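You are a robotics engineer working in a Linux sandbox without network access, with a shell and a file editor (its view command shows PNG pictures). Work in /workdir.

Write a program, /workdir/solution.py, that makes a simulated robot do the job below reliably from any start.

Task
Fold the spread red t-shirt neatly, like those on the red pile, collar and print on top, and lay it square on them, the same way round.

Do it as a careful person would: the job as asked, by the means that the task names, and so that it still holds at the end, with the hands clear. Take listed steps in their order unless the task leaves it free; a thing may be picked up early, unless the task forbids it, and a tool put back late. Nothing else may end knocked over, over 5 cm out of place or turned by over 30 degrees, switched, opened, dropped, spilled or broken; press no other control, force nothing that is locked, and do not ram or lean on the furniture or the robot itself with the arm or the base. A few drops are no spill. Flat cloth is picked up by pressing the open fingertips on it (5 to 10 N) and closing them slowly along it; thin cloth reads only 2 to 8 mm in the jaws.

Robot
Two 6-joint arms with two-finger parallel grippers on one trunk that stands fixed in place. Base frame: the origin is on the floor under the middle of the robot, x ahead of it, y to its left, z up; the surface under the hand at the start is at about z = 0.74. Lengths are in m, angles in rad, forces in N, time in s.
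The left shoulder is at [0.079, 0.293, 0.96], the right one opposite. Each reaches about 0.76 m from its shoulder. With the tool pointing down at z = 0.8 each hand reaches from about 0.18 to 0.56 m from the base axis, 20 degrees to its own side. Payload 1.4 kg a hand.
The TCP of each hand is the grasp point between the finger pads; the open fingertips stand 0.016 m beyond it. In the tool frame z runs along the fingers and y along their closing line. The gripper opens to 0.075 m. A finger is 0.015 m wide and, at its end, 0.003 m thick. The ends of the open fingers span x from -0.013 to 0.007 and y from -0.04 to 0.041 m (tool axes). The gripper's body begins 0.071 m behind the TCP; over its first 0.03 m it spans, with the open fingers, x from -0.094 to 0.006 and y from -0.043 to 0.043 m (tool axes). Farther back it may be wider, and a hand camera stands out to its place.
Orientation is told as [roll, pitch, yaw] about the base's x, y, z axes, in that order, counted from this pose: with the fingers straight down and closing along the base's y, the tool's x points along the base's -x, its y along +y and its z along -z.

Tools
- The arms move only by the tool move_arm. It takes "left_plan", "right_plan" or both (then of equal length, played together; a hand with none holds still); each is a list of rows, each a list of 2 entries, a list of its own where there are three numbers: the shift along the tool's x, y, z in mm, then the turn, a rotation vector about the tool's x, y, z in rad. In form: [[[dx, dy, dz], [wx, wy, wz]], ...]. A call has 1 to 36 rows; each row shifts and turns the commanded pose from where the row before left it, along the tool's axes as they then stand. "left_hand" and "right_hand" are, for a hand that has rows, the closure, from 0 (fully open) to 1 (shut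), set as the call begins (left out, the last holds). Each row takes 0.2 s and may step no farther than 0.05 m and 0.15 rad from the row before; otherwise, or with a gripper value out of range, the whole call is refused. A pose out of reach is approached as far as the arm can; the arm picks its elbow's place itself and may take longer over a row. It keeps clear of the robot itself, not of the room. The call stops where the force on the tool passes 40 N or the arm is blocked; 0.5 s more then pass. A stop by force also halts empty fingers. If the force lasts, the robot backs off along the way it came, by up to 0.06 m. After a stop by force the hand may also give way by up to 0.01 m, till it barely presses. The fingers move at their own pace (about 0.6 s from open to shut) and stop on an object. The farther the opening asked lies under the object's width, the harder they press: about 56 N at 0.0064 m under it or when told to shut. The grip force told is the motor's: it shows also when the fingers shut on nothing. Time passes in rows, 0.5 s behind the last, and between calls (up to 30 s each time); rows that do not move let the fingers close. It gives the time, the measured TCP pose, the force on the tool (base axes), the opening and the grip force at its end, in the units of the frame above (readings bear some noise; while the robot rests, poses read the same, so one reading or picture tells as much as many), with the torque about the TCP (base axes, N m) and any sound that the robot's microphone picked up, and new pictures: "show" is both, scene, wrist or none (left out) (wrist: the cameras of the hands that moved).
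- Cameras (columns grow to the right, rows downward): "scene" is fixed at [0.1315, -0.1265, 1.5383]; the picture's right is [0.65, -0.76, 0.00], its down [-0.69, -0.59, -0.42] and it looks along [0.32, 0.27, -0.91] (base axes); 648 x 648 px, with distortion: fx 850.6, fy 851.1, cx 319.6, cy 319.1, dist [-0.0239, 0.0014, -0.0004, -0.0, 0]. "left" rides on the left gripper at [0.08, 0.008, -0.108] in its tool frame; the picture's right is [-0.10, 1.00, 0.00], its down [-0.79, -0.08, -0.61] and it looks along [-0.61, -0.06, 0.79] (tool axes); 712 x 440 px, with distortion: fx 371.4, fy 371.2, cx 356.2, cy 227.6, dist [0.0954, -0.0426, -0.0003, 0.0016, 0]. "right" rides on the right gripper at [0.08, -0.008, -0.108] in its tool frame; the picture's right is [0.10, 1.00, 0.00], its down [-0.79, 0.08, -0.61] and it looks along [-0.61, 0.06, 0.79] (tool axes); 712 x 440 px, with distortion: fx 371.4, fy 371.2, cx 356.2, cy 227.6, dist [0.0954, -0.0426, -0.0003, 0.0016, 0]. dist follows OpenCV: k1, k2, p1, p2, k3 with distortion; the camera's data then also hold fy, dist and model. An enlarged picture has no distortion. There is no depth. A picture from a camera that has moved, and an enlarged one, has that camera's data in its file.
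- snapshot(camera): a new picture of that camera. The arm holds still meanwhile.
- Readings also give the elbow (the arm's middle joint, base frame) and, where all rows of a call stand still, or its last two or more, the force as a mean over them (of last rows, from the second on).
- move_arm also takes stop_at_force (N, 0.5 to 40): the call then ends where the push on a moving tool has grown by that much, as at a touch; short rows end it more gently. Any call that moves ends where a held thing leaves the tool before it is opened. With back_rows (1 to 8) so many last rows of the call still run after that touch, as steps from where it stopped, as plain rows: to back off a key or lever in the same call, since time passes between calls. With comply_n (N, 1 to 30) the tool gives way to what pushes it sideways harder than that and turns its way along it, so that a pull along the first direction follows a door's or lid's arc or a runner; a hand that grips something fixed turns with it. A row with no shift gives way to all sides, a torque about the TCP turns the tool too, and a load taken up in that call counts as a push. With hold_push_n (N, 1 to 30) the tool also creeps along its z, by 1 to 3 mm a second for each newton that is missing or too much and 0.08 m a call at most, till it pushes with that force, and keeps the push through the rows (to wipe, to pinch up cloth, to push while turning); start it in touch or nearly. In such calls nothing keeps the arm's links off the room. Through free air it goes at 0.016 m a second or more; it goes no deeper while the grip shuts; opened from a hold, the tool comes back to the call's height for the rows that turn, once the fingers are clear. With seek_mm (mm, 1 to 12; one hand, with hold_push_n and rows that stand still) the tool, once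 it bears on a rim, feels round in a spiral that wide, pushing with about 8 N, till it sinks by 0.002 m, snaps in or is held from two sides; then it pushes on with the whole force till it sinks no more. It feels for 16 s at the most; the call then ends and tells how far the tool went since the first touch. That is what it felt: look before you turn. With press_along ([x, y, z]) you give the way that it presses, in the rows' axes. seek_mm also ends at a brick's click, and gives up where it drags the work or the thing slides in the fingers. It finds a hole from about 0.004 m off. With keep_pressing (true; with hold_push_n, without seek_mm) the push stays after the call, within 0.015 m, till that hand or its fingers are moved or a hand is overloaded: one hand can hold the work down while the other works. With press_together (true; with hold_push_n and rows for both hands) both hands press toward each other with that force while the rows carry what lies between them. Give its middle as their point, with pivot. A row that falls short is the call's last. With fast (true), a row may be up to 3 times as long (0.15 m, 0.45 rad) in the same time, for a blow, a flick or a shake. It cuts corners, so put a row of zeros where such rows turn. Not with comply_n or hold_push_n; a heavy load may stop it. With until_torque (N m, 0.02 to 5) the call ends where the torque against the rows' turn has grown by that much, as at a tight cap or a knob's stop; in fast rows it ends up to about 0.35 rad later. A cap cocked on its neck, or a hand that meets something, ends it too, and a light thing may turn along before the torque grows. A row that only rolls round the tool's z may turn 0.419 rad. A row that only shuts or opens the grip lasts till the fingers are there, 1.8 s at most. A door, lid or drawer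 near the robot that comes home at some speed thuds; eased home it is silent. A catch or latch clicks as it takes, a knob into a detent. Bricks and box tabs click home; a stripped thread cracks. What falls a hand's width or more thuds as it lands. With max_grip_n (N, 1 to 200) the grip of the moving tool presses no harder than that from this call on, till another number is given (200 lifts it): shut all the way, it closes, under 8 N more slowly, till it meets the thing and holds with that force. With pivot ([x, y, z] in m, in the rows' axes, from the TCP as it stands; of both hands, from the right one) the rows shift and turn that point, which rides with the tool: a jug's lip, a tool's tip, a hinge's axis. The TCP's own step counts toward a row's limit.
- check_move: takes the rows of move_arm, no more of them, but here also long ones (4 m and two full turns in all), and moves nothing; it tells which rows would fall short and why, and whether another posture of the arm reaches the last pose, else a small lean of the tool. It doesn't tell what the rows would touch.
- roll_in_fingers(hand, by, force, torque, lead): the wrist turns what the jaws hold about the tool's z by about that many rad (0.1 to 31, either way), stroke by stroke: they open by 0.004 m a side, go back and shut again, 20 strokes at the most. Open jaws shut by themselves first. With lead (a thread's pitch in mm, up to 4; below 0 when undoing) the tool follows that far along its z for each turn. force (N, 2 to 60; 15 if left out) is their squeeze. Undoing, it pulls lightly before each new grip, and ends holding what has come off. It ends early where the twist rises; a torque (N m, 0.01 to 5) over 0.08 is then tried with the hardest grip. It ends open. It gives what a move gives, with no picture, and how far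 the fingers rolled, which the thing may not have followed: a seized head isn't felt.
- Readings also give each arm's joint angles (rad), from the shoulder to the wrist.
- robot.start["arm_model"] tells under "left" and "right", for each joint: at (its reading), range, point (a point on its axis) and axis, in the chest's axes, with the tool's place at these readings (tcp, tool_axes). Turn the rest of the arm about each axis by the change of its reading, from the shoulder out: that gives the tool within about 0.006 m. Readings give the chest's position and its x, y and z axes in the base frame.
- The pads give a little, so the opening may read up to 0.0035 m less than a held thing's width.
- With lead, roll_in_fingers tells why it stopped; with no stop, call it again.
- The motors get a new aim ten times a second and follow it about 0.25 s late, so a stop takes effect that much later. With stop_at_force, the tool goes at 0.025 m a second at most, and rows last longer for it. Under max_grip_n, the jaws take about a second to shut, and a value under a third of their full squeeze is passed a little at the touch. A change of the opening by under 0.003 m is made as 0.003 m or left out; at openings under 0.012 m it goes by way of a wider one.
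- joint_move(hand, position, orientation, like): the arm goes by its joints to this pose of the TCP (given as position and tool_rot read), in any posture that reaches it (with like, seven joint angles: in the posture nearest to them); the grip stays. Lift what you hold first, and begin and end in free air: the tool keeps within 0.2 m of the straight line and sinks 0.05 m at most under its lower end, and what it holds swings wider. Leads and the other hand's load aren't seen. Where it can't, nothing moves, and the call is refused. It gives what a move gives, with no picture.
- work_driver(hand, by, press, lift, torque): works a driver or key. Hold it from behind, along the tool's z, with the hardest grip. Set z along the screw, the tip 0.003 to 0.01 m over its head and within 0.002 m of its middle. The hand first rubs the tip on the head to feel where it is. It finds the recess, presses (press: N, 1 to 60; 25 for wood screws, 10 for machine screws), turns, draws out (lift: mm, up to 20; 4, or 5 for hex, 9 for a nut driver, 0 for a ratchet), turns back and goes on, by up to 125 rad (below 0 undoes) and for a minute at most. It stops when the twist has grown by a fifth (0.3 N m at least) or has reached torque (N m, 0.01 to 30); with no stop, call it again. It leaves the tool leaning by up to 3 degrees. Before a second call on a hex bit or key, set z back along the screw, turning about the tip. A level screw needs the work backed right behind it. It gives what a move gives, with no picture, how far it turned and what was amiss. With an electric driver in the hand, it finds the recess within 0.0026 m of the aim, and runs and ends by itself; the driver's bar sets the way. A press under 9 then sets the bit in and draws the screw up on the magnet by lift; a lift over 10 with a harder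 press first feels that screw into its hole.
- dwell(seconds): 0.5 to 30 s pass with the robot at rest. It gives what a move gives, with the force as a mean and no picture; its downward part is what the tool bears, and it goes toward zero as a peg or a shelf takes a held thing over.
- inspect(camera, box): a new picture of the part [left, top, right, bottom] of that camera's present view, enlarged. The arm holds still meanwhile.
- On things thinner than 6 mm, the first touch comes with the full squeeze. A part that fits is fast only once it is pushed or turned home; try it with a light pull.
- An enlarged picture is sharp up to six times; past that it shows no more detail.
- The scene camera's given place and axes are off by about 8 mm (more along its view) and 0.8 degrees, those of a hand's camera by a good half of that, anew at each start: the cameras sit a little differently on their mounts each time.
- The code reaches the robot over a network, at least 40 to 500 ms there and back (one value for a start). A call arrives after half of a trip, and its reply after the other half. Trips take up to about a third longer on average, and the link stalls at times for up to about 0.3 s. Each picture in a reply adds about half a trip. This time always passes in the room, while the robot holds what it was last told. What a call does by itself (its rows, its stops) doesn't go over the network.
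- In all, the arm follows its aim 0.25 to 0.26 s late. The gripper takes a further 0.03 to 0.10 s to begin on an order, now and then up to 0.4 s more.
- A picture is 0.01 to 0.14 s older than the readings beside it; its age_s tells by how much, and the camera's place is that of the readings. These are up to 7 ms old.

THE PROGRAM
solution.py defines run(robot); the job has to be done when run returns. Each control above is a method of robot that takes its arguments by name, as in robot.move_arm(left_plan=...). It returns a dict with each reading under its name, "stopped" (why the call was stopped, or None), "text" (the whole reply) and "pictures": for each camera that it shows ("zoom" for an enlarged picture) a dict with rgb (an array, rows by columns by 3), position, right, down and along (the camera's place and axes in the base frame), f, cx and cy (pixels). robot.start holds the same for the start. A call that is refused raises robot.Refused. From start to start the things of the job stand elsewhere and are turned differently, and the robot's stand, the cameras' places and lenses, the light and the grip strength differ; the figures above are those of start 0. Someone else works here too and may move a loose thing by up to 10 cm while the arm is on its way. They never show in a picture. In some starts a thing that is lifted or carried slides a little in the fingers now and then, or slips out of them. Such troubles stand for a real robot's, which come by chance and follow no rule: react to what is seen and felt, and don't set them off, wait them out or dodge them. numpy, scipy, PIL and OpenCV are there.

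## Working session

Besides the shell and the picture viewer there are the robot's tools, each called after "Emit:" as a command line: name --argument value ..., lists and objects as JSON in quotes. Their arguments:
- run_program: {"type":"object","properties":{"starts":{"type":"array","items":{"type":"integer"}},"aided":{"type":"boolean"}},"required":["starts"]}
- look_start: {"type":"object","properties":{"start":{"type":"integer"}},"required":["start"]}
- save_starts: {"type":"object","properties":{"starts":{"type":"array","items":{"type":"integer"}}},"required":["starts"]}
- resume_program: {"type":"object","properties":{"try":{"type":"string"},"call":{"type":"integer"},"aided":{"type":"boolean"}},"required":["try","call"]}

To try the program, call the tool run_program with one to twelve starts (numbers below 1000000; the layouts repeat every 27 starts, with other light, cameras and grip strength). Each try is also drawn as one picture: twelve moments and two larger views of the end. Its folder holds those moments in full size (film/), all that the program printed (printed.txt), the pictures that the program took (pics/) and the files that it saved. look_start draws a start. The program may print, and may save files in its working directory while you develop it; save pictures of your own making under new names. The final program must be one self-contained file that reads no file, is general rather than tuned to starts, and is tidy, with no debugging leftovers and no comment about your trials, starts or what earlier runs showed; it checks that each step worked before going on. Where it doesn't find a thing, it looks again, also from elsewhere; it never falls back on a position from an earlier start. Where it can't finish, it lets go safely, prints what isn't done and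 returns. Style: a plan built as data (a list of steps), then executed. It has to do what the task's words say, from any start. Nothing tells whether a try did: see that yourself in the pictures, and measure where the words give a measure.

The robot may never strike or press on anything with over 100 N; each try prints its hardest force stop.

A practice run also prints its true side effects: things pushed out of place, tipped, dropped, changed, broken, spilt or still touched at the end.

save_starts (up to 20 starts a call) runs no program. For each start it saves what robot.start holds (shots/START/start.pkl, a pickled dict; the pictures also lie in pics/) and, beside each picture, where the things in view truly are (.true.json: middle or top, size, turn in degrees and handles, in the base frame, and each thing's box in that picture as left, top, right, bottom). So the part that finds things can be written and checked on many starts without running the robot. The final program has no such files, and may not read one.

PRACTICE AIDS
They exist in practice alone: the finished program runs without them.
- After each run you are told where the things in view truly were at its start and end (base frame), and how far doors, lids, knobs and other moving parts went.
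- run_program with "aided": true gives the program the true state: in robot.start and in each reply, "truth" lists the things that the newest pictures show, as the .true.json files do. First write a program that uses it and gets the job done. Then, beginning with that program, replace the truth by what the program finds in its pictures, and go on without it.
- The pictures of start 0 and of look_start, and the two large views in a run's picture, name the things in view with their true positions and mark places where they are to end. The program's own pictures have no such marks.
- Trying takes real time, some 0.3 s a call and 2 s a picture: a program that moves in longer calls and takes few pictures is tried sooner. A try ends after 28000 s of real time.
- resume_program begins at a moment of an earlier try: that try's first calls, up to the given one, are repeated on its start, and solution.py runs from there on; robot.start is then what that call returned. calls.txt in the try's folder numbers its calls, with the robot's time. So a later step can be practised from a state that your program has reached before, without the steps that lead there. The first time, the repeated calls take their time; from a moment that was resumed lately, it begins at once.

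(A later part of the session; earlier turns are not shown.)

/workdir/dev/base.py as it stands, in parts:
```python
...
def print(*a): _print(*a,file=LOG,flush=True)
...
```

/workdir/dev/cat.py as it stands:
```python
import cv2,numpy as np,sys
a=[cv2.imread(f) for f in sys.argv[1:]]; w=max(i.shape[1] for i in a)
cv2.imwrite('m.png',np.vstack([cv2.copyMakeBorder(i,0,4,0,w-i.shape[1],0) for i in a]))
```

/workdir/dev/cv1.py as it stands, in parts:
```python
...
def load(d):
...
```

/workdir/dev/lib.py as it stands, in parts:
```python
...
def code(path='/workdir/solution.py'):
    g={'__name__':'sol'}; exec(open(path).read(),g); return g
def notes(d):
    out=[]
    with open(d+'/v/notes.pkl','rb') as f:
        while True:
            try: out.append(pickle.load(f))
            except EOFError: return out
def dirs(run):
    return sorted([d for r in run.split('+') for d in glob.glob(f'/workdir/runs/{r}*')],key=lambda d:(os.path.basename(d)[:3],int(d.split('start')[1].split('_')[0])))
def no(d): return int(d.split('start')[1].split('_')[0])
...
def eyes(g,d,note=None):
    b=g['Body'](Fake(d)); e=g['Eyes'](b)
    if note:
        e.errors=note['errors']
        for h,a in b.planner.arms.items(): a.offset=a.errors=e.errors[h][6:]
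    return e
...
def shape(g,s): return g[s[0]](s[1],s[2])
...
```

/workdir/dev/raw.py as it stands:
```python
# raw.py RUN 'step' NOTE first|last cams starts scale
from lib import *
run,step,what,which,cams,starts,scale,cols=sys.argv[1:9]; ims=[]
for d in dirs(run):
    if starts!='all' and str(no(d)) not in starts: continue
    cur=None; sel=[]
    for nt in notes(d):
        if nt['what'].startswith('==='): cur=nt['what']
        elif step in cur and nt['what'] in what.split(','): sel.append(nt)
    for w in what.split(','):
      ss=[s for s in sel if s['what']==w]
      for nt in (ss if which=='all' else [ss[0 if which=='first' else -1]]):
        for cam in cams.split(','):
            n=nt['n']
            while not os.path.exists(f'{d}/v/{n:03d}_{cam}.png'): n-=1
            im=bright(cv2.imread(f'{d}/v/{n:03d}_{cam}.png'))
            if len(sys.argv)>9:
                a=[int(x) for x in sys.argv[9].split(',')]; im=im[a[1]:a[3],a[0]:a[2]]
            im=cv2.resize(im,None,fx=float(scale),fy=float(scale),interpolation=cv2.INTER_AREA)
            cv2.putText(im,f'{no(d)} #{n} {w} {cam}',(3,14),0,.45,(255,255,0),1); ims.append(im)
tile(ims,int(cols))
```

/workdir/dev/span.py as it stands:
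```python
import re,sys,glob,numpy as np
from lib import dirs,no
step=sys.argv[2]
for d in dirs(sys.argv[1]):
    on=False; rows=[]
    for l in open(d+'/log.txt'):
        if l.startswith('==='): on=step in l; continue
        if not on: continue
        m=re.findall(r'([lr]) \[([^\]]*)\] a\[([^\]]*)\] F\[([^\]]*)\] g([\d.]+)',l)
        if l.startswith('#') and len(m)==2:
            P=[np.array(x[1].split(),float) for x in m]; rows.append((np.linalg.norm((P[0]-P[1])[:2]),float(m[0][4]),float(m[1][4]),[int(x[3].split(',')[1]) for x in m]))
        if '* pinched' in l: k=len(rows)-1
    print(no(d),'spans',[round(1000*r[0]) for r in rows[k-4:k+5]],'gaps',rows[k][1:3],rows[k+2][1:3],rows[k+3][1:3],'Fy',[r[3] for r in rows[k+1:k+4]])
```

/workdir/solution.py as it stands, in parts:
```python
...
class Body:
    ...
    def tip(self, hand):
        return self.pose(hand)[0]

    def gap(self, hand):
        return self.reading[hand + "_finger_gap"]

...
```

Emit:
run_program --starts '[1194,1195,1196,1197,1198,1199,1200,1201,1202,1203,1204,1205]' --aided true

```text
start 1194: the program ran to its end; ended at 317 s after 112 calls; force stops 0; side effects: none; picture: runs/038_start1194/film.png
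truly, at the start (base frame, m): small red t-shirt middle [0.481, 0.003, 0.742], its own corners (two of the hem, then the upper outer ends) [[0.243, -0.207, 0.742], [0.203, 0.155, 0.743], [0.577, 0.29, 0.743], [0.638, -0.256, 0.743]], the middle of its top edge [0.704, 0.028, 0.742], 100% lying open; folded red t-shirt middle [0.332, -0.461, 0.771], turned -89.0 degrees; folded red t-shirt middle [0.329, -0.458, 0.75], turned -91.0 degrees
truly, at the end (base frame, m): small red t-shirt middle [0.345, -0.462, 0.795], its own corners (two of the hem, then the upper outer ends) [[0.474, -0.409, 0.789], [0.453, -0.503, 0.783], [0.396, -0.419, 0.791], [0.366, -0.52, 0.811]], the middle of its top edge [0.463, -0.469, 0.79], 27% lying open; folded red t-shirt middle [0.347, -0.462, 0.771], turned -91.0 degrees; folded red t-shirt middle [0.343, -0.465, 0.75], turned -93.0 degrees

start 1195: the program ran to its end; ended at 278 s after 108 calls; force stops 0; side effects: none; picture: runs/038_start1195/film.png
truly, at the start (base frame, m): small red t-shirt middle [0.454, -0.003, 0.742], its own corners (two of the hem, then the upper outer ends) [[0.221, -0.218, 0.742], [0.172, 0.143, 0.743], [0.544, 0.286, 0.743], [0.616, -0.258, 0.743]], the middle of its top edge [0.676, 0.027, 0.742], 100% lying open
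truly, at the end (base frame, m): small red t-shirt middle [0.331, -0.457, 0.795], its own corners (two of the hem, then the upper outer ends) [[0.463, -0.392, 0.79], [0.461, -0.502, 0.796], [0.357, -0.407, 0.796], [0.349, -0.512, 0.802]], the middle of its top edge [0.445, -0.44, 0.792], 26% lying open; folded red t-shirt middle [0.348, -0.461, 0.771], turned -91.0 degrees; folded red t-shirt middle [0.344, -0.463, 0.75], turned -92.0 degrees

start 1196: the program ran to its end; ended at 299 s after 116 calls; force stops 0; side effects: none; picture: runs/038_start1196/film.png
truly, at the start (base frame, m): small red t-shirt middle [0.51, 0.151, 0.742], its own corners (two of the hem, then the upper outer ends) [[0.228, 0.006, 0.742], [0.278, 0.367, 0.743], [0.673, 0.405, 0.743], [0.598, -0.139, 0.743]], the middle of its top edge [0.732, 0.12, 0.742], 100% lying open; folded red t-shirt middle [0.382, -0.361, 0.771], turned -89.0 degrees; folded red t-shirt middle [0.379, -0.358, 0.75], turned -91.0 degrees
truly, at the end (base frame, m): small red t-shirt middle [0.379, -0.351, 0.794], its own corners (two of the hem, then the upper outer ends) [[0.493, -0.294, 0.789], [0.497, -0.398, 0.791], [0.426, -0.323, 0.795], [0.431, -0.358, 0.801]], the middle of its top edge [0.497, -0.361, 0.787], 28% lying open; folded red t-shirt middle [0.387, -0.355, 0.771], turned -90.0 degrees; folded red t-shirt middle [0.384, -0.354, 0.75], turned -92.0 degrees

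start 1197: the program ran to its end; ended at 280 s after 111 calls; force stops 0; side effects: none; picture: runs/038_start1197/film.png
truly, at the start (base frame, m): small red t-shirt middle [0.516, 0.024, 0.742], its own corners (two of the hem, then the upper outer ends) [[0.252, -0.152, 0.742], [0.261, 0.212, 0.743], [0.65, 0.295, 0.743], [0.636, -0.254, 0.743]], the middle of its top edge [0.74, 0.018, 0.742], 100% lying open; folded red t-shirt middle [0.382, -0.411, 0.771], turned -89.0 degrees; folded red t-shirt middle [0.379, -0.408, 0.75], turned -91.0 degrees
truly, at the end (base frame, m): small red t-shirt middle [0.38, -0.403, 0.794], its own corners (two of the hem, then the upper outer ends) [[0.516, -0.335, 0.791], [0.49, -0.455, 0.783], [0.387, -0.34, 0.791], [0.397, -0.45, 0.794]], the middle of its top edge [0.493, -0.392, 0.798], 27% lying open; folded red t-shirt middle [0.396, -0.405, 0.771], turned -91.0 degrees; folded red t-shirt middle [0.392, -0.407, 0.75], turned -92.0 degrees

start 1198: the program ran to its end; ended at 263 s after 109 calls; force stops 0; side effects: none; picture: runs/038_start1198/film.png
truly, at the start (base frame, m): small red t-shirt middle [0.477, 0.038, 0.742], its own corners (two of the hem, then the upper outer ends) [[0.24, -0.173, 0.742], [0.198, 0.19, 0.743], [0.572, 0.325, 0.743], [0.634, -0.221, 0.743]], the middle of its top edge [0.699, 0.063, 0.742], 100% lying open; folded red t-shirt middle [0.332, -0.461, 0.771], turned -89.0 degrees; folded red t-shirt middle [0.329, -0.458, 0.75], turned -91.0 degrees
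truly, at the end (base frame, m): small red t-shirt middle [0.346, -0.46, 0.798], its own corners (two of the hem, then the upper outer ends) [[0.479, -0.373, 0.788], [0.425, -0.525, 0.784], [0.366, -0.427, 0.794], [0.38, -0.499, 0.816]], the middle of its top edge [0.456, -0.484, 0.784], 28% lying open; folded red t-shirt middle [0.348, -0.46, 0.771], turned -91.0 degrees; folded red t-shirt middle [0.345, -0.462, 0.75], turned -92.0 degrees

start 1199: the program ran to its end; ended at 270 s after 110 calls; force stops 0; side effects: none; picture: runs/038_start1199/film.png
truly, at the start (base frame, m): small red t-shirt middle [0.451, 0.067, 0.742], its own corners (two of the hem, then the upper outer ends) [[0.168, -0.077, 0.742], [0.22, 0.284, 0.743], [0.615, 0.32, 0.743], [0.538, -0.223, 0.743]], the middle of its top edge [0.673, 0.035, 0.742], 100% lying open; folded red t-shirt middle [0.332, -0.411, 0.771], turned -89.0 degrees; folded red t-shirt middle [0.329, -0.408, 0.75], turned -91.0 degrees
truly, at the end (base frame, m): small red t-shirt middle [0.336, -0.399, 0.795], its own corners (two of the hem, then the upper outer ends) [[0.454, -0.334, 0.786], [0.449, -0.472, 0.787], [0.356, -0.352, 0.794], [0.359, -0.434, 0.796]], the middle of its top edge [0.457, -0.395, 0.784], 28% lying open; folded red t-shirt middle [0.346, -0.403, 0.771], turned -90.0 degrees; folded red t-shirt middle [0.342, -0.405, 0.75], turned -92.0 degrees

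start 1200: the program ran to its end; ended at 289 s after 111 calls; force stops 0; side effects: none; picture: runs/038_start1200/film.png
truly, at the start (base frame, m): small red t-shirt middle [0.49, -0.033, 0.742], its own corners (two of the hem, then the upper outer ends) [[0.274, -0.266, 0.742], [0.198, 0.09, 0.743], [0.556, 0.262, 0.743], [0.672, -0.275, 0.743]], the middle of its top edge [0.709, 0.014, 0.742], 100% lying open; folded red t-shirt middle [0.332, -0.511, 0.771], turned -89.0 degrees; folded red t-shirt middle [0.329, -0.508, 0.75], turned -91.0 degrees
truly, at the end (base frame, m): small red t-shirt middle [0.341, -0.505, 0.794], its own corners (two of the hem, then the upper outer ends) [[0.464, -0.421, 0.791], [0.458, -0.569, 0.785], [0.386, -0.479, 0.794], [0.37, -0.566, 0.8]], the middle of its top edge [0.459, -0.524, 0.789], 28% lying open; folded red t-shirt middle [0.35, -0.505, 0.75], turned -92.0 degrees

start 1201: the program ran to its end; ended at 274 s after 111 calls; force stops 0; side effects: none; picture: runs/038_start1201/film.png
truly, at the start (base frame, m): small red t-shirt middle [0.432, 0.043, 0.742], its own corners (two of the hem, then the upper outer ends) [[0.173, -0.141, 0.742], [0.171, 0.224, 0.743], [0.558, 0.318, 0.743], [0.56, -0.231, 0.743]], the middle of its top edge [0.656, 0.044, 0.742], 100% lying open; folded red t-shirt middle [0.332, -0.461, 0.771], turned -89.0 degrees; folded red t-shirt middle [0.329, -0.458, 0.75], turned -91.0 degrees
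truly, at the end (base frame, m): small red t-shirt middle [0.332, -0.461, 0.795], its own corners (two of the hem, then the upper outer ends) [[0.454, -0.383, 0.787], [0.457, -0.508, 0.795], [0.384, -0.433, 0.789], [0.359, -0.504, 0.805]], the middle of its top edge [0.445, -0.459, 0.791], 26% lying open; folded red t-shirt middle [0.336, -0.466, 0.75], turned -91.0 degrees

start 1202: the program ran to its end; ended at 273 s after 111 calls; force stops 0; side effects: none; picture: runs/038_start1202/film.png
truly, at the start (base frame, m): small red t-shirt middle [0.469, 0.01, 0.742], its own corners (two of the hem, then the upper outer ends) [[0.198, -0.154, 0.742], [0.222, 0.209, 0.743], [0.614, 0.276, 0.743], [0.577, -0.272, 0.743]], the middle of its top edge [0.692, -0.005, 0.742], 100% lying open; folded red t-shirt middle [0.332, -0.461, 0.771], turned -89.0 degrees; folded red t-shirt middle [0.329, -0.458, 0.75], turned -91.0 degrees
truly, at the end (base frame, m): small red t-shirt middle [0.328, -0.452, 0.794], its own corners (two of the hem, then the upper outer ends) [[0.446, -0.359, 0.786], [0.449, -0.534, 0.79], [0.356, -0.403, 0.794], [0.363, -0.497, 0.797]], the middle of its top edge [0.448, -0.45, 0.783], 28% lying open; folded red t-shirt middle [0.348, -0.454, 0.771], turned -90.0 degrees; folded red t-shirt middle [0.343, -0.455, 0.75], turned -92.0 degrees

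start 1203: the program ran to its end; ended at 268 s after 114 calls; force stops 0; side effects: none; picture: runs/038_start1203/film.png
truly, at the start (base frame, m): small red t-shirt middle [0.493, 0.04, 0.742], its own corners (two of the hem, then the upper outer ends) [[0.231, -0.139, 0.742], [0.236, 0.226, 0.743], [0.624, 0.312, 0.743], [0.616, -0.237, 0.743]], the middle of its top edge [0.717, 0.036, 0.742], 100% lying open; folded red t-shirt middle [0.332, -0.461, 0.771], turned -89.0 degrees
truly, at the end (base frame, m): small red t-shirt middle [0.333, -0.459, 0.796], its own corners (two of the hem, then the upper outer ends) [[0.455, -0.417, 0.786], [0.465, -0.497, 0.792], [0.367, -0.403, 0.799], [0.343, -0.515, 0.805]], the middle of its top edge [0.451, -0.473, 0.795], 26% lying open; folded red t-shirt middle [0.343, -0.462, 0.771], turned -91.0 degrees; folded red t-shirt middle [0.34, -0.464, 0.75], turned -92.0 degrees

start 1204: the program ran to its end; ended at 272 s after 108 calls; force stops 0; side effects: none; picture: runs/038_start1204/film.png
truly, at the start (base frame, m): small red t-shirt middle [0.449, 0.035, 0.742], its own corners (two of the hem, then the upper outer ends) [[0.199, -0.161, 0.742], [0.18, 0.203, 0.743], [0.561, 0.316, 0.743], [0.59, -0.232, 0.743]], the middle of its top edge [0.673, 0.047, 0.742], 100% lying open; folded red t-shirt middle [0.332, -0.461, 0.771], turned -89.0 degrees; folded red t-shirt middle [0.329, -0.458, 0.75], turned -91.0 degrees
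truly, at the end (base frame, m): small red t-shirt middle [0.342, -0.461, 0.794], its own corners (two of the hem, then the upper outer ends) [[0.466, -0.399, 0.79], [0.448, -0.517, 0.786], [0.37, -0.412, 0.79], [0.367, -0.513, 0.801]], the middle of its top edge [0.465, -0.461, 0.784], 27% lying open; folded red t-shirt middle [0.348, -0.462, 0.75], turned -93.0 degrees

start 1205: the program ran to its end; ended at 309 s after 110 calls; force stops 0; side effects: none; picture: runs/038_start1205/film.png
truly, at the start (base frame, m): small red t-shirt middle [0.492, 0.136, 0.742], its own corners (two of the hem, then the upper outer ends) [[0.241, -0.058, 0.742], [0.224, 0.306, 0.743], [0.606, 0.416, 0.743], [0.632, -0.132, 0.743]], the middle of its top edge [0.716, 0.147, 0.742], 100% lying open; folded red t-shirt middle [0.332, -0.361, 0.771], turned -89.0 degrees; folded red t-shirt middle [0.329, -0.358, 0.75], turned -91.0 degrees
truly, at the end (base frame, m): small red t-shirt middle [0.329, -0.364, 0.794], its own corners (two of the hem, then the upper outer ends) [[0.46, -0.325, 0.792], [0.439, -0.431, 0.784], [0.352, -0.318, 0.79], [0.35, -0.423, 0.8]], the middle of its top edge [0.447, -0.372, 0.792], 26% lying open; folded red t-shirt middle [0.343, -0.357, 0.771], turned -90.0 degrees; folded red t-shirt middle [0.339, -0.358, 0.75], turned -92.0 degrees
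```

```bash
cd /workdir/dev; OMP_NUM_THREADS=1 python3 dstat.py 038 | grep -E "laid" ; grep -h -E "setback|Could|Not done" ../runs/038*/log.txt ../runs/038*/printed.txt; OMP_NUM_THREADS=1 python3 span.py 038 'fold the hem'; OMP_NUM_THREADS=1 python3 span.py 038 'lay the';  BARE=1 OMP_NUM_THREADS=1 python3 stage.py 038 'lay the shirt' laid last 4 0.001 -0.17,0.17,-0.165,0.165
```

```text
      laid neck [116, -5] mid [-2, 0] corners [[93, -107], [119, 104], [-103, 100], [-114, -82]] top 0.819 est [-8, 1]
      laid neck [97, 22] mid [-17, 4] corners [[-116, -99], [107, -58], [109, 102], [-124, 84]] top 0.821 est [-10, 2]
      laid neck [110, -4] mid [-8, 5] corners [[-112, -98], [106, -96], [86, 127], [-108, 97]] top 0.815 est [-10, 2]
      laid neck [97, 14] mid [-16, 3] corners [[92, -76], [109, 99], [-111, 98], [-118, -92]] top 0.821 est [-10, -3]
      laid neck [107, -23] mid [-3, 0] corners [[103, -107], [130, 98], [-106, 92], [-110, -98]] top 0.828 est [-8, 4]
      laid neck [110, 9] mid [-10, 5] corners [[-120, -95], [110, -83], [97, 110], [-123, 92]] top 0.818 est [-11, 3]
      laid neck [106, -19] mid [-13, -3] corners [[-115, -96], [100, -100], [89, 125], [-115, 91]] top 0.814 est [-11, 4]
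      laid neck [106, 5] mid [-7, 5] corners [[-115, -84], [94, -95], [102, 106], [-115, 92]] top 0.82 est [-10, 1]
      laid neck [100, 5] mid [-20, 3] corners [[-124, -98], [95, -99], [86, 112], [-126, 93]] top 0.815 est [-11, -2]
      laid neck [108, -9] mid [-10, 4] corners [[97, -100], [103, 95], [-112, 92], [-114, -87]] top 0.816 est [-8, -1]
      laid neck [113, 1] mid [-9, -1] corners [[107, -91], [108, 106], [-116, 91], [-118, -95]] top 0.817 est [-12, -2]
      laid neck [104, -13] mid [-14, -6] corners [[89, -106], [115, 86], [-111, 91], [-122, -96]] top 0.817 est [-11, -3]
1194 spans [152, 152, 149, 143, 137, 136, 159, 161, 162] gaps (0.0041, 0.0032) (0.0041, 0.0032) (0.0041, 0.0032) Fy [[-2, -1], [2, 1], [1, 0]]
1195 spans [166, 166, 164, 160, 154, 151, 174, 179, 180] gaps (0.0038, 0.0029) (0.0038, 0.0029) (0.0038, 0.0029) Fy [[0, 2], [2, 0], [1, 0]]
1196 spans [152, 152, 149, 148, 140, 138, 155, 158, 158] gaps (0.0038, 0.0035) (0.0038, 0.0035) (0.0038, 0.0035) Fy [[-1, 2], [3, 1], [3, 0]]
1197 spans [172, 171, 166, 162, 158, 154, 184, 189, 190] gaps (0.0042, 0.0029) (0.0042, 0.0027) (0.0042, 0.0027) Fy [[-2, 0], [1, -1], [0, 2]]
1198 spans [171, 171, 162, 158, 152, 149, 179, 180, 182] gaps (0.0043, 0.0035) (0.0043, 0.0035) (0.0043, 0.0032) Fy [[0, 0], [0, 1], [1, 0]]
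1199 spans [166, 167, 155, 149, 141, 138, 179, 182, 182] gaps (0.0024, 0.0045) (0.0024, 0.0045) (0.0024, 0.0045) Fy [[0, 0], [0, -1], [0, -1]]
1200 spans [165, 163, 159, 152, 148, 146, 172, 173, 172] gaps (0.0034, 0.003) (0.0034, 0.003) (0.0034, 0.0029) Fy [[0, 0], [1, 0], [1, -1]]
1201 spans [148, 148, 143, 139, 134, 133, 155, 157, 158] gaps (0.0032, 0.0032) (0.0032, 0.0032) (0.003, 0.0032) Fy [[1, 0], [2, 1], [2, 1]]
1202 spans [172, 172, 168, 167, 163, 161, 182, 182, 183] gaps (0.0027, 0.0035) (0.0027, 0.0035) (0.0027, 0.0035) Fy [[0, 0], [2, -1], [3, 1]]
1203 spans [159, 157, 155, 149, 140, 138, 160, 164, 166] gaps (0.0034, 0.003) (0.0034, 0.003) (0.0034, 0.003) Fy [[0, 1], [1, 2], [1, 1]]
1204 spans [156, 156, 148, 140, 133, 133, 162, 165, 165] gaps (0.0034, 0.0032) (0.0034, 0.0032) (0.0034, 0.0032) Fy [[2, -1], [0, 1], [1, 0]]
1205 spans [180, 180, 175, 171, 164, 164, 183, 186, 188] gaps (0.003, 0.0035) (0.003, 0.0032) (0.003, 0.0032) Fy [[-2, 0], [2, 0], [1, 2]]
1194 spans [143, 143, 138, 137, 127, 128, 144, 141, 143] gaps (0.0081, 0.0065) (0.0073, 0.0062) (0.0076, 0.0062) Fy [[0, 0], [-3, -1], [-4, 1]]
1195 spans [151, 151, 148, 146, 139, 138, 148, 149, 151] gaps (0.0054, 0.0058) (0.0051, 0.0054) (0.0051, 0.0058) Fy [[0, -1], [-3, 0], [-4, -1]]
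1196 spans [157, 157, 152, 151, 143, 145, 159, 157, 158] gaps (0.0058, 0.0054) (0.0054, 0.0051) (0.0054, 0.0051) Fy [[1, -1], [-3, 0], [-2, -1]]
1197 spans [150, 151, 147, 147, 140, 142, 150, 150, 150] gaps (0.0068, 0.0047) (0.0065, 0.0046) (0.0065, 0.0046) Fy [[0, 4], [-3, -1], [-4, 1]]
1198 spans [157, 158, 154, 152, 146, 149, 158, 156, 156] gaps (0.0038, 0.0055) (0.0035, 0.0055) (0.0035, 0.0055) Fy [[0, -1], [-5, 0], [-2, -1]]
1199 spans [152, 151, 146, 145, 137, 138, 150, 147, 149] gaps (0.0063, 0.0063) (0.006, 0.006) (0.006, 0.006) Fy [[0, 3], [-1, -1], [-3, -2]]
1200 spans [159, 158, 152, 151, 146, 145, 155, 158, 158] gaps (0.0047, 0.0055) (0.0042, 0.0055) (0.0042, 0.0055) Fy [[0, 4], [-3, 0], [-3, 0]]
1201 spans [148, 148, 143, 143, 137, 139, 149, 147, 148] gaps (0.0073, 0.005) (0.007, 0.005) (0.007, 0.005) Fy [[0, 4], [-2, 0], [-3, -1]]
1202 spans [156, 156, 151, 149, 144, 144, 155, 154, 158] gaps (0.0055, 0.007) (0.0055, 0.0066) (0.0055, 0.0066) Fy [[0, -1], [-4, 0], [-3, -1]]
1203 spans [129, 129, 123, 125, 116, 119, 135, 127, 129] gaps (0.0053, 0.0076) (0.0053, 0.0072) (0.0053, 0.0076) Fy [[-1, 5], [-2, 1], [-4, -1]]
1204 spans [155, 154, 151, 150, 141, 142, 155, 153, 154] gaps (0.0071, 0.005) (0.0067, 0.005) (0.0067, 0.005) Fy [[0, 2], [-4, -1], [-1, 0]]
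1205 spans [154, 154, 150, 151, 146, 148, 155, 153, 154] gaps (0.0054, 0.0051) (0.0051, 0.0051) (0.0054, 0.0051) Fy [[0, 4], [-5, 0], [-4, -2]]
```

View /workdir/dev/m.png

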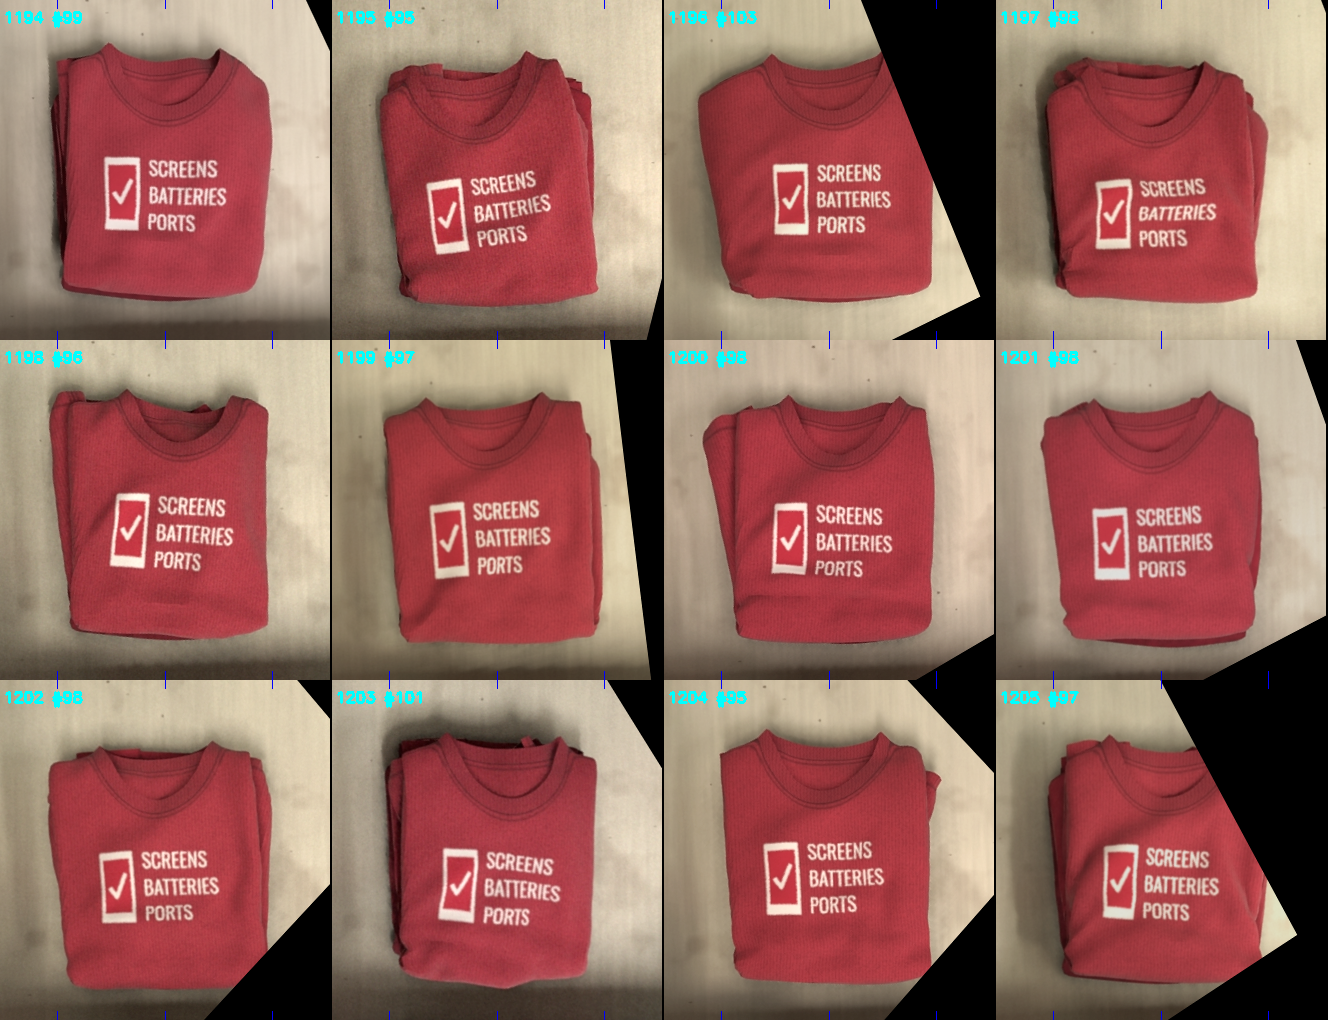

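```bash
cd /workdir/dev && BARE=1 OMP_NUM_THREADS=1 python3 stage.py 038 'fold the hem' look last 6 0.0013 -0.16,0.17,-0.145,0.145; cp m.png m1.png; BARE=1 OMP_NUM_THREADS=1 python3 stage.py 038 'lay the' look first 6 0.0013 -0.16,0.17,-0.145,0.145; cp m.png m2.png; python3 cat.py m1.png m2.png; cat pe.py | head -30; OMP_NUM_THREADS=1 python3 pe.py 038
```

```text
from lib import *
np.set_printoptions(precision=1,suppress=True,linewidth=200,floatmode='fixed')
for step,k in (('fold the right',1),('fold the left',0)):
    R=[]
    for d in dirs(sys.argv[1]):
        g=code(d+'/solution.py'); cur=''; prev=None; got=None
        for nt in notes(d):
            if nt['what'].startswith('==='): cur=nt['what']; continue
            if nt['what'] in('look','survey') and got is None: prev=nt
            if step in cur and nt['what']=='pinched' and got is None: got=nt
        def f(nt,tr):
            t=tr['truth']['small red t-shirt']; s=shape(g,nt['shapes'][0])
            return np.r_[s.own(np.array(t['neck'][:2])),s.own(np.array(t['own_corners'][k][:2]))]*1000
        base=f(prev,prev); ref=np.array([484,0,0,182]) if k else np.r_[484,0,base[2:]]
        R.append(np.r_[base-ref,f(prev,got)-ref,f(got,got)-ref])
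    R=np.array(R); print(step,'neck(a,c) farhem(a,c): before | old estimate at pinch | tracked at pinch'); 
    print(R.mean(0)); print(R.std(0)); print(np.abs(R).max(0))
fold the right neck(a,c) farhem(a,c): before | old estimate at pinch | tracked at pinch
[  1.603  -2.536   4.921  -1.768   0.465 -13.741   4.589 -11.384   0.986  -2.122   4.891  -0.301]
[1.599 3.359 2.177 2.577 1.922 3.539 3.779 3.923 1.204 3.070 2.026 2.840]
[ 4.085  7.985  8.724  6.209  3.806 19.060 11.618 17.446  3.451  7.482  8.719  4.559]
fold the left neck(a,c) farhem(a,c): before | old estimate at pinch | tracked at pinch
[-2.307 -3.894  0.000  0.000 -3.950  5.158 -1.843 11.212  0.402 -5.429  2.493  1.812]
[2.020 3.765 0.000 0.000 2.439 2.973 1.949 2.384 3.943 3.971 4.592 2.608]
[ 6.272 10.360  0.000  0.000  7.730  9.958  4.685 17.062  6.247 11.176 10.263  6.037]
```

View /workdir/dev/m.png

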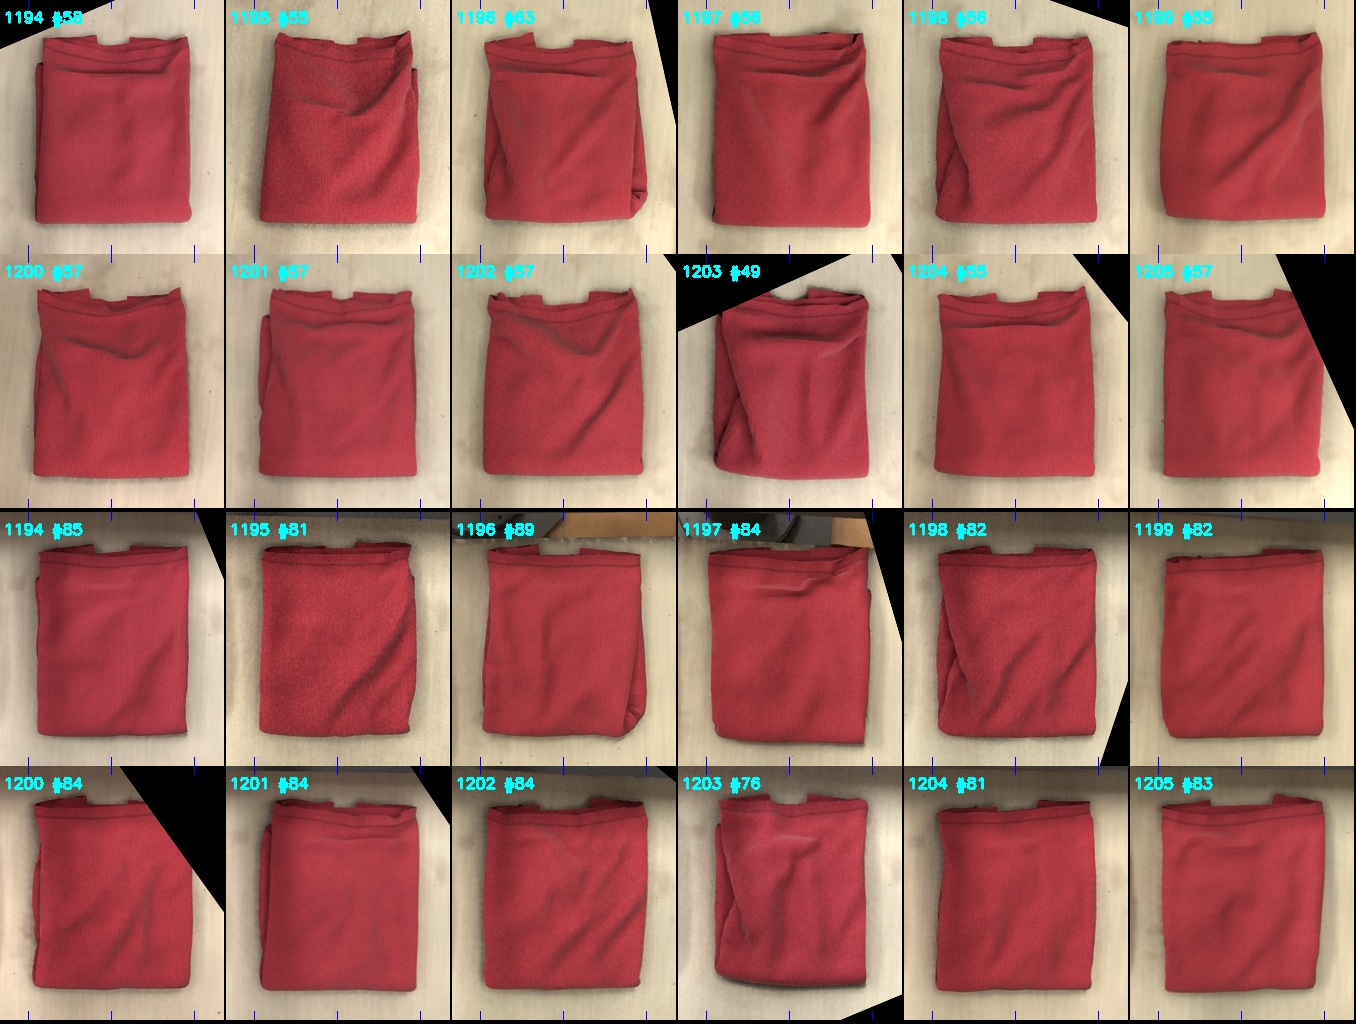

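```bash
cd /workdir/dev && cat > dr.py <<'EOF'
import sys,re
from lib import *
def I(x): return np.round(np.array(x)*1000).astype(int).tolist()
R=[]
for d in dirs(sys.argv[1]):
    g=code(d+'/solution.py'); cur=''; got={}
    for nt in notes(d):
        if nt['what'].startswith('==='): cur=nt['what']
        elif 'lay the' in cur: got[nt['what']]=nt
    if 'draped' not in got: continue
    calls=[]
    with open(d+'/v/calls.pkl','rb') as f:
        while True:
            try: calls.append(pickle.load(f))
            except EOFError: break
    e=eyes(g,d,got['draped']); out=[]; row=[]
    for w in ('hover','pinched','raised','nearly','laid'):
        nt=got[w]; e.body.reading=calls[(got['draped'] if w=='laid' else nt)['n']-1][1]; l,r=e.body.tip('left'),e.body.tip('right')
        t=nt['truth'].get('small red t-shirt'); m=(l+r)/2; c=np.array(t['own_corners'])
        if w in('hover','pinched','raised'):
            u=(l-r)[:2]/np.linalg.norm((l-r)[:2])
        else: u=np.array([0,1.])
        nk=(np.array(t['neck'])-m)[:2]@u; hm=((c[0]+c[1])/2-m)[:2]@u
        out.append(f"{w[:4]} n{nk*1000:4.0f} h{hm*1000:4.0f} hd{(c[0]-c[1])[0]*1000:4.0f} dx{(l-r)[0]*1000:4.0f} dz{(l-r)[2]*1000:3.0f}"); row+=[nk*1000,hm*1000,(c[0]-c[1])[0]*1000,(l-r)[0]*1000,(l-r)[2]*1000]
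    gp=[e.body.gap(h)*1000 for h in ('left','right')]
    print(no(d),' | '.join(out),np.round(gp,1)); R.append(row+[gp[0]-gp[1]])
R=np.array(R); np.set_printoptions(precision=2,suppress=True,linewidth=200)
print('mean',R.mean(0)); print('sd',R.std(0)); print('corr laid neck',np.array([np.corrcoef(R[:,i],R[:,20])[0,1] for i in range(R.shape[1])])); print('corr laid hem',np.array([np.corrcoef(R[:,i],R[:,21])[0,1] for i in range(R.shape[1])]))
EOF
OMP_NUM_THREADS=1 python3 dr.py 036+038; OMP_NUM_THREADS=1 python3 raw.py 038 'lay the' pinched,raised,nearly last scene 1195,1198,1200,1204 0.68 3
```

```text
1170 hove n  -3 h   2 hd  12 dx   7 dz -2 | pinc n  -2 h   4 hd  17 dx   4 dz  2 | rais n  -0 h   7 hd  16 dx   3 dz 13 | near n -19 h  33 hd  50 dx  11 dz -3 | laid n -18 h  29 hd  22 dx  11 dz  3 [4.4 3.4]
1171 hove n  -2 h   1 hd  -4 dx   5 dz -3 | pinc n  -6 h  -5 hd  -6 dx   3 dz -3 | rais n  -2 h  -1 hd  -6 dx   2 dz  9 | near n   7 h   4 hd  14 dx   6 dz  1 | laid n   9 h   3 hd   7 dx   4 dz  2 [5.  4.9]
1172 hove n   3 h  -0 hd   0 dx   3 dz -0 | pinc n  -2 h  -4 hd   2 dx   4 dz  0 | rais n   2 h  -1 hd   2 dx   2 dz 14 | near n -10 h  11 hd  36 dx  10 dz -2 | laid n -10 h   2 hd  13 dx   7 dz  1 [4.3 4.6]
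1173 hove n -12 h  -5 hd   0 dx   1 dz -2 | pinc n -14 h  -9 hd  -4 dx  -4 dz -4 | rais n -16 h -11 hd  -5 dx  -3 dz  8 | near n  -4 h  -3 hd  34 dx   8 dz -2 | laid n  -5 h -17 hd  16 dx   7 dz  0 [5.9 4.7]
1174 hove n  -2 h  11 hd  -3 dx   3 dz -4 | pinc n  -3 h   8 hd  -6 dx  -1 dz -5 | rais n  -1 h   9 hd  -7 dx  -2 dz  7 | near n  -3 h  12 hd  15 dx  10 dz -3 | laid n  -1 h   7 hd   4 dx   9 dz  2 [4.8 7.4]
1175 hove n   0 h  -3 hd  -4 dx   2 dz  7 | pinc n  -5 h  -8 hd  -4 dx   2 dz -0 | rais n  -3 h  -6 hd  -5 dx  -1 dz 14 | near n  -0 h   1 hd  24 dx  11 dz -0 | laid n   1 h  -3 hd   5 dx   7 dz  1 [5.2 6.5]
1176 hove n   6 h  -5 hd   5 dx   3 dz -5 | pinc n   9 h  -3 hd   5 dx  -3 dz -4 | rais n  10 h  -2 hd   4 dx  -3 dz  8 | near n  -7 h  22 hd  36 dx  11 dz -2 | laid n  -9 h  14 hd  17 dx   8 dz  1 [7.  4.8]
1177 hove n  20 h   3 hd  -6 dx  -7 dz -2 | pinc n  23 h   7 hd  -7 dx -11 dz -2 | rais n  23 h   7 hd  -8 dx -12 dz 11 | near n  27 h  -6 hd  28 dx  12 dz -4 | laid n  28 h  -6 hd  26 dx  10 dz  2 [6.5 6.3]
1178 hove n -15 h   9 hd -14 dx   4 dz  2 | pinc n  -8 h  17 hd -14 dx  -5 dz  1 | rais n  -6 h  20 hd -15 dx  -6 dz 13 | near n -17 h   7 hd  22 dx   6 dz  2 | laid n -17 h  -0 hd  12 dx   8 dz  1 [5.3 5. ]
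1179 hove n -12 h  -0 hd  -1 dx   2 dz  1 | pinc n  -2 h  10 hd  -2 dx -11 dz -2 | rais n   1 h  15 hd  -2 dx -14 dz 11 | near n -16 h  15 hd  12 dx  10 dz -5 | laid n -20 h   6 hd   4 dx   5 dz  1 [5.8 4.3]
1180 hove n  -7 h  -3 hd  -4 dx   4 dz  0 | pinc n  -3 h   3 hd  -3 dx  -5 dz  0 | rais n  -3 h   3 hd  -4 dx  -6 dz 16 | near n  -5 h   6 hd  -3 dx   7 dz -1 | laid n  -9 h  -0 hd   9 dx   9 dz  1 [4.2 6.2]
1181 hove n  -4 h  -5 hd   1 dx   2 dz -3 | pinc n  -0 h  -1 hd  -2 dx -10 dz -8 | rais n   1 h  -1 hd  -3 dx -10 dz  8 | near n  -4 h  19 hd  45 dx   7 dz -0 | laid n  -7 h  13 hd  34 dx   7 dz  1 [4.6 4. ]
1194 hove n  -4 h  -4 hd   1 dx  -2 dz -1 | pinc n  -1 h   0 hd   3 dx  -5 dz -3 | rais n  -2 h  -2 hd   2 dx  -4 dz 14 | near n  -6 h  19 hd  36 dx   8 dz  0 | laid n  -9 h   4 hd  19 dx  10 dz  3 [7.6 6.2]
1195 hove n   1 h  -3 hd  -6 dx   0 dz  1 | pinc n   9 h   9 hd  -7 dx -13 dz -5 | rais n  15 h  14 hd  -6 dx -16 dz 12 | near n  19 h  12 hd  -2 dx  11 dz -2 | laid n  16 h  10 hd   2 dx   8 dz  2 [5.1 5.8]
1196 hove n  -8 h  -6 hd   7 dx   2 dz -0 | pinc n  -3 h  -1 hd   5 dx  -5 dz -3 | rais n   2 h   4 hd   5 dx  -8 dz 13 | near n  -8 h   7 hd  18 dx   9 dz  0 | laid n  -8 h   7 hd  -5 dx   7 dz  1 [5.4 5.1]
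1197 hove n  20 h  18 hd  -9 dx -11 dz -2 | pinc n  19 h  19 hd -13 dx -18 dz  0 | rais n  20 h  19 hd -14 dx -19 dz 16 | near n  13 h  19 hd  50 dx   8 dz -1 | laid n  14 h  12 hd  25 dx   6 dz  2 [6.5 4.6]
1198 hove n  -9 h -10 hd   1 dx  -2 dz -3 | pinc n -12 h -14 hd  -1 dx  -5 dz -6 | rais n  -8 h  -9 hd  -1 dx  -8 dz 11 | near n -30 h   9 hd  74 dx  13 dz -4 | laid n -31 h   4 hd  52 dx   8 dz  0 [3.5 5.5]
1199 hove n  -3 h  -8 hd -18 dx -11 dz -4 | pinc n  -6 h -12 hd -19 dx -14 dz -2 | rais n  -5 h -11 hd -19 dx -14 dz 17 | near n   0 h   1 hd  23 dx   9 dz -0 | laid n   4 h  -4 hd   5 dx   4 dz  0 [6.  6.3]
1200 hove n  -1 h  -1 hd   5 dx  -7 dz -3 | pinc n -12 h -11 hd   7 dx  -2 dz -7 | rais n  -8 h  -8 hd   6 dx  -4 dz  5 | near n -25 h  15 hd  35 dx   9 dz -0 | laid n -25 h   4 hd   3 dx   7 dz -0 [4.2 5.5]
1201 hove n  -2 h   7 hd  -1 dx  -1 dz -2 | pinc n  -8 h   2 hd  -1 dx  -3 dz -6 | rais n -13 h  -4 hd  -1 dx   2 dz 12 | near n  -0 h  15 hd  -1 dx   8 dz -1 | laid n   1 h  14 hd  -1 dx   5 dz  0 [7. 5.]
1202 hove n   1 h   3 hd -13 dx  -7 dz  5 | pinc n   0 h   1 hd -15 dx  -9 dz  1 | rais n  -3 h  -2 hd -16 dx  -7 dz 18 | near n   3 h   6 hd  -5 dx   5 dz  8 | laid n   6 h  10 hd  -5 dx   5 dz  3 [5.5 6.6]
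1203 hove n  -2 h   4 hd  -6 dx -19 dz  3 | pinc n -13 h  -7 hd  -7 dx -16 dz -5 | rais n -11 h  -5 hd  -7 dx -18 dz  8 | near n -11 h   9 hd  -3 dx   5 dz  2 | laid n -12 h   3 hd -11 dx   2 dz  0 [5.3 7.6]
1204 hove n   6 h   7 hd -12 dx  -5 dz -2 | pinc n   8 h  10 hd -13 dx -10 dz -1 | rais n   9 h  11 hd -14 dx -11 dz 14 | near n   5 h  10 hd  28 dx   8 dz  0 | laid n   2 h   5 hd  17 dx   9 dz  2 [6.9 5. ]
1205 hove n  -0 h  -2 hd -11 dx  -0 dz -2 | pinc n  11 h  12 hd -11 dx -13 dz  1 | rais n  11 h  12 hd -12 dx -14 dz 15 | near n -13 h  -8 hd  43 dx  11 dz -2 | laid n -15 h -21 hd  20 dx  10 dz  1 [5.4 5.1]
mean [-1.14  0.37 -3.33 -1.49 -0.9  -0.83  1.17 -4.   -6.2  -2.58  0.41  2.47 -4.58 -7.14 11.84 -4.32  9.85 25.38  8.97 -0.8  -4.79  4.   12.08  7.15  1.27  0.04]
sd [ 8.17  6.46  7.02  6.08  2.85  9.5   8.85  7.98  6.18  2.77  9.72  9.08  7.98  6.43  3.36 12.8   9.12 19.64  2.08  2.47 13.36  9.93 13.61  2.19  0.88  1.42]
corr laid neck [ 0.66  0.34 -0.42 -0.21  0.09  0.61  0.28 -0.46 -0.27  0.1   0.54  0.19 -0.46 -0.2   0.25  0.99 -0.3  -0.36 -0.08  0.17  1.   -0.05 -0.18 -0.11  0.43  0.14]
corr laid hem [ 0.11  0.24  0.45  0.13 -0.06  0.04  0.13  0.46  0.2  -0.13  0.05  0.14  0.47  0.23 -0.06 -0.06  0.89 -0.01 -0.02  0.05 -0.05  1.   -0.01  0.01  0.37  0.17]
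```

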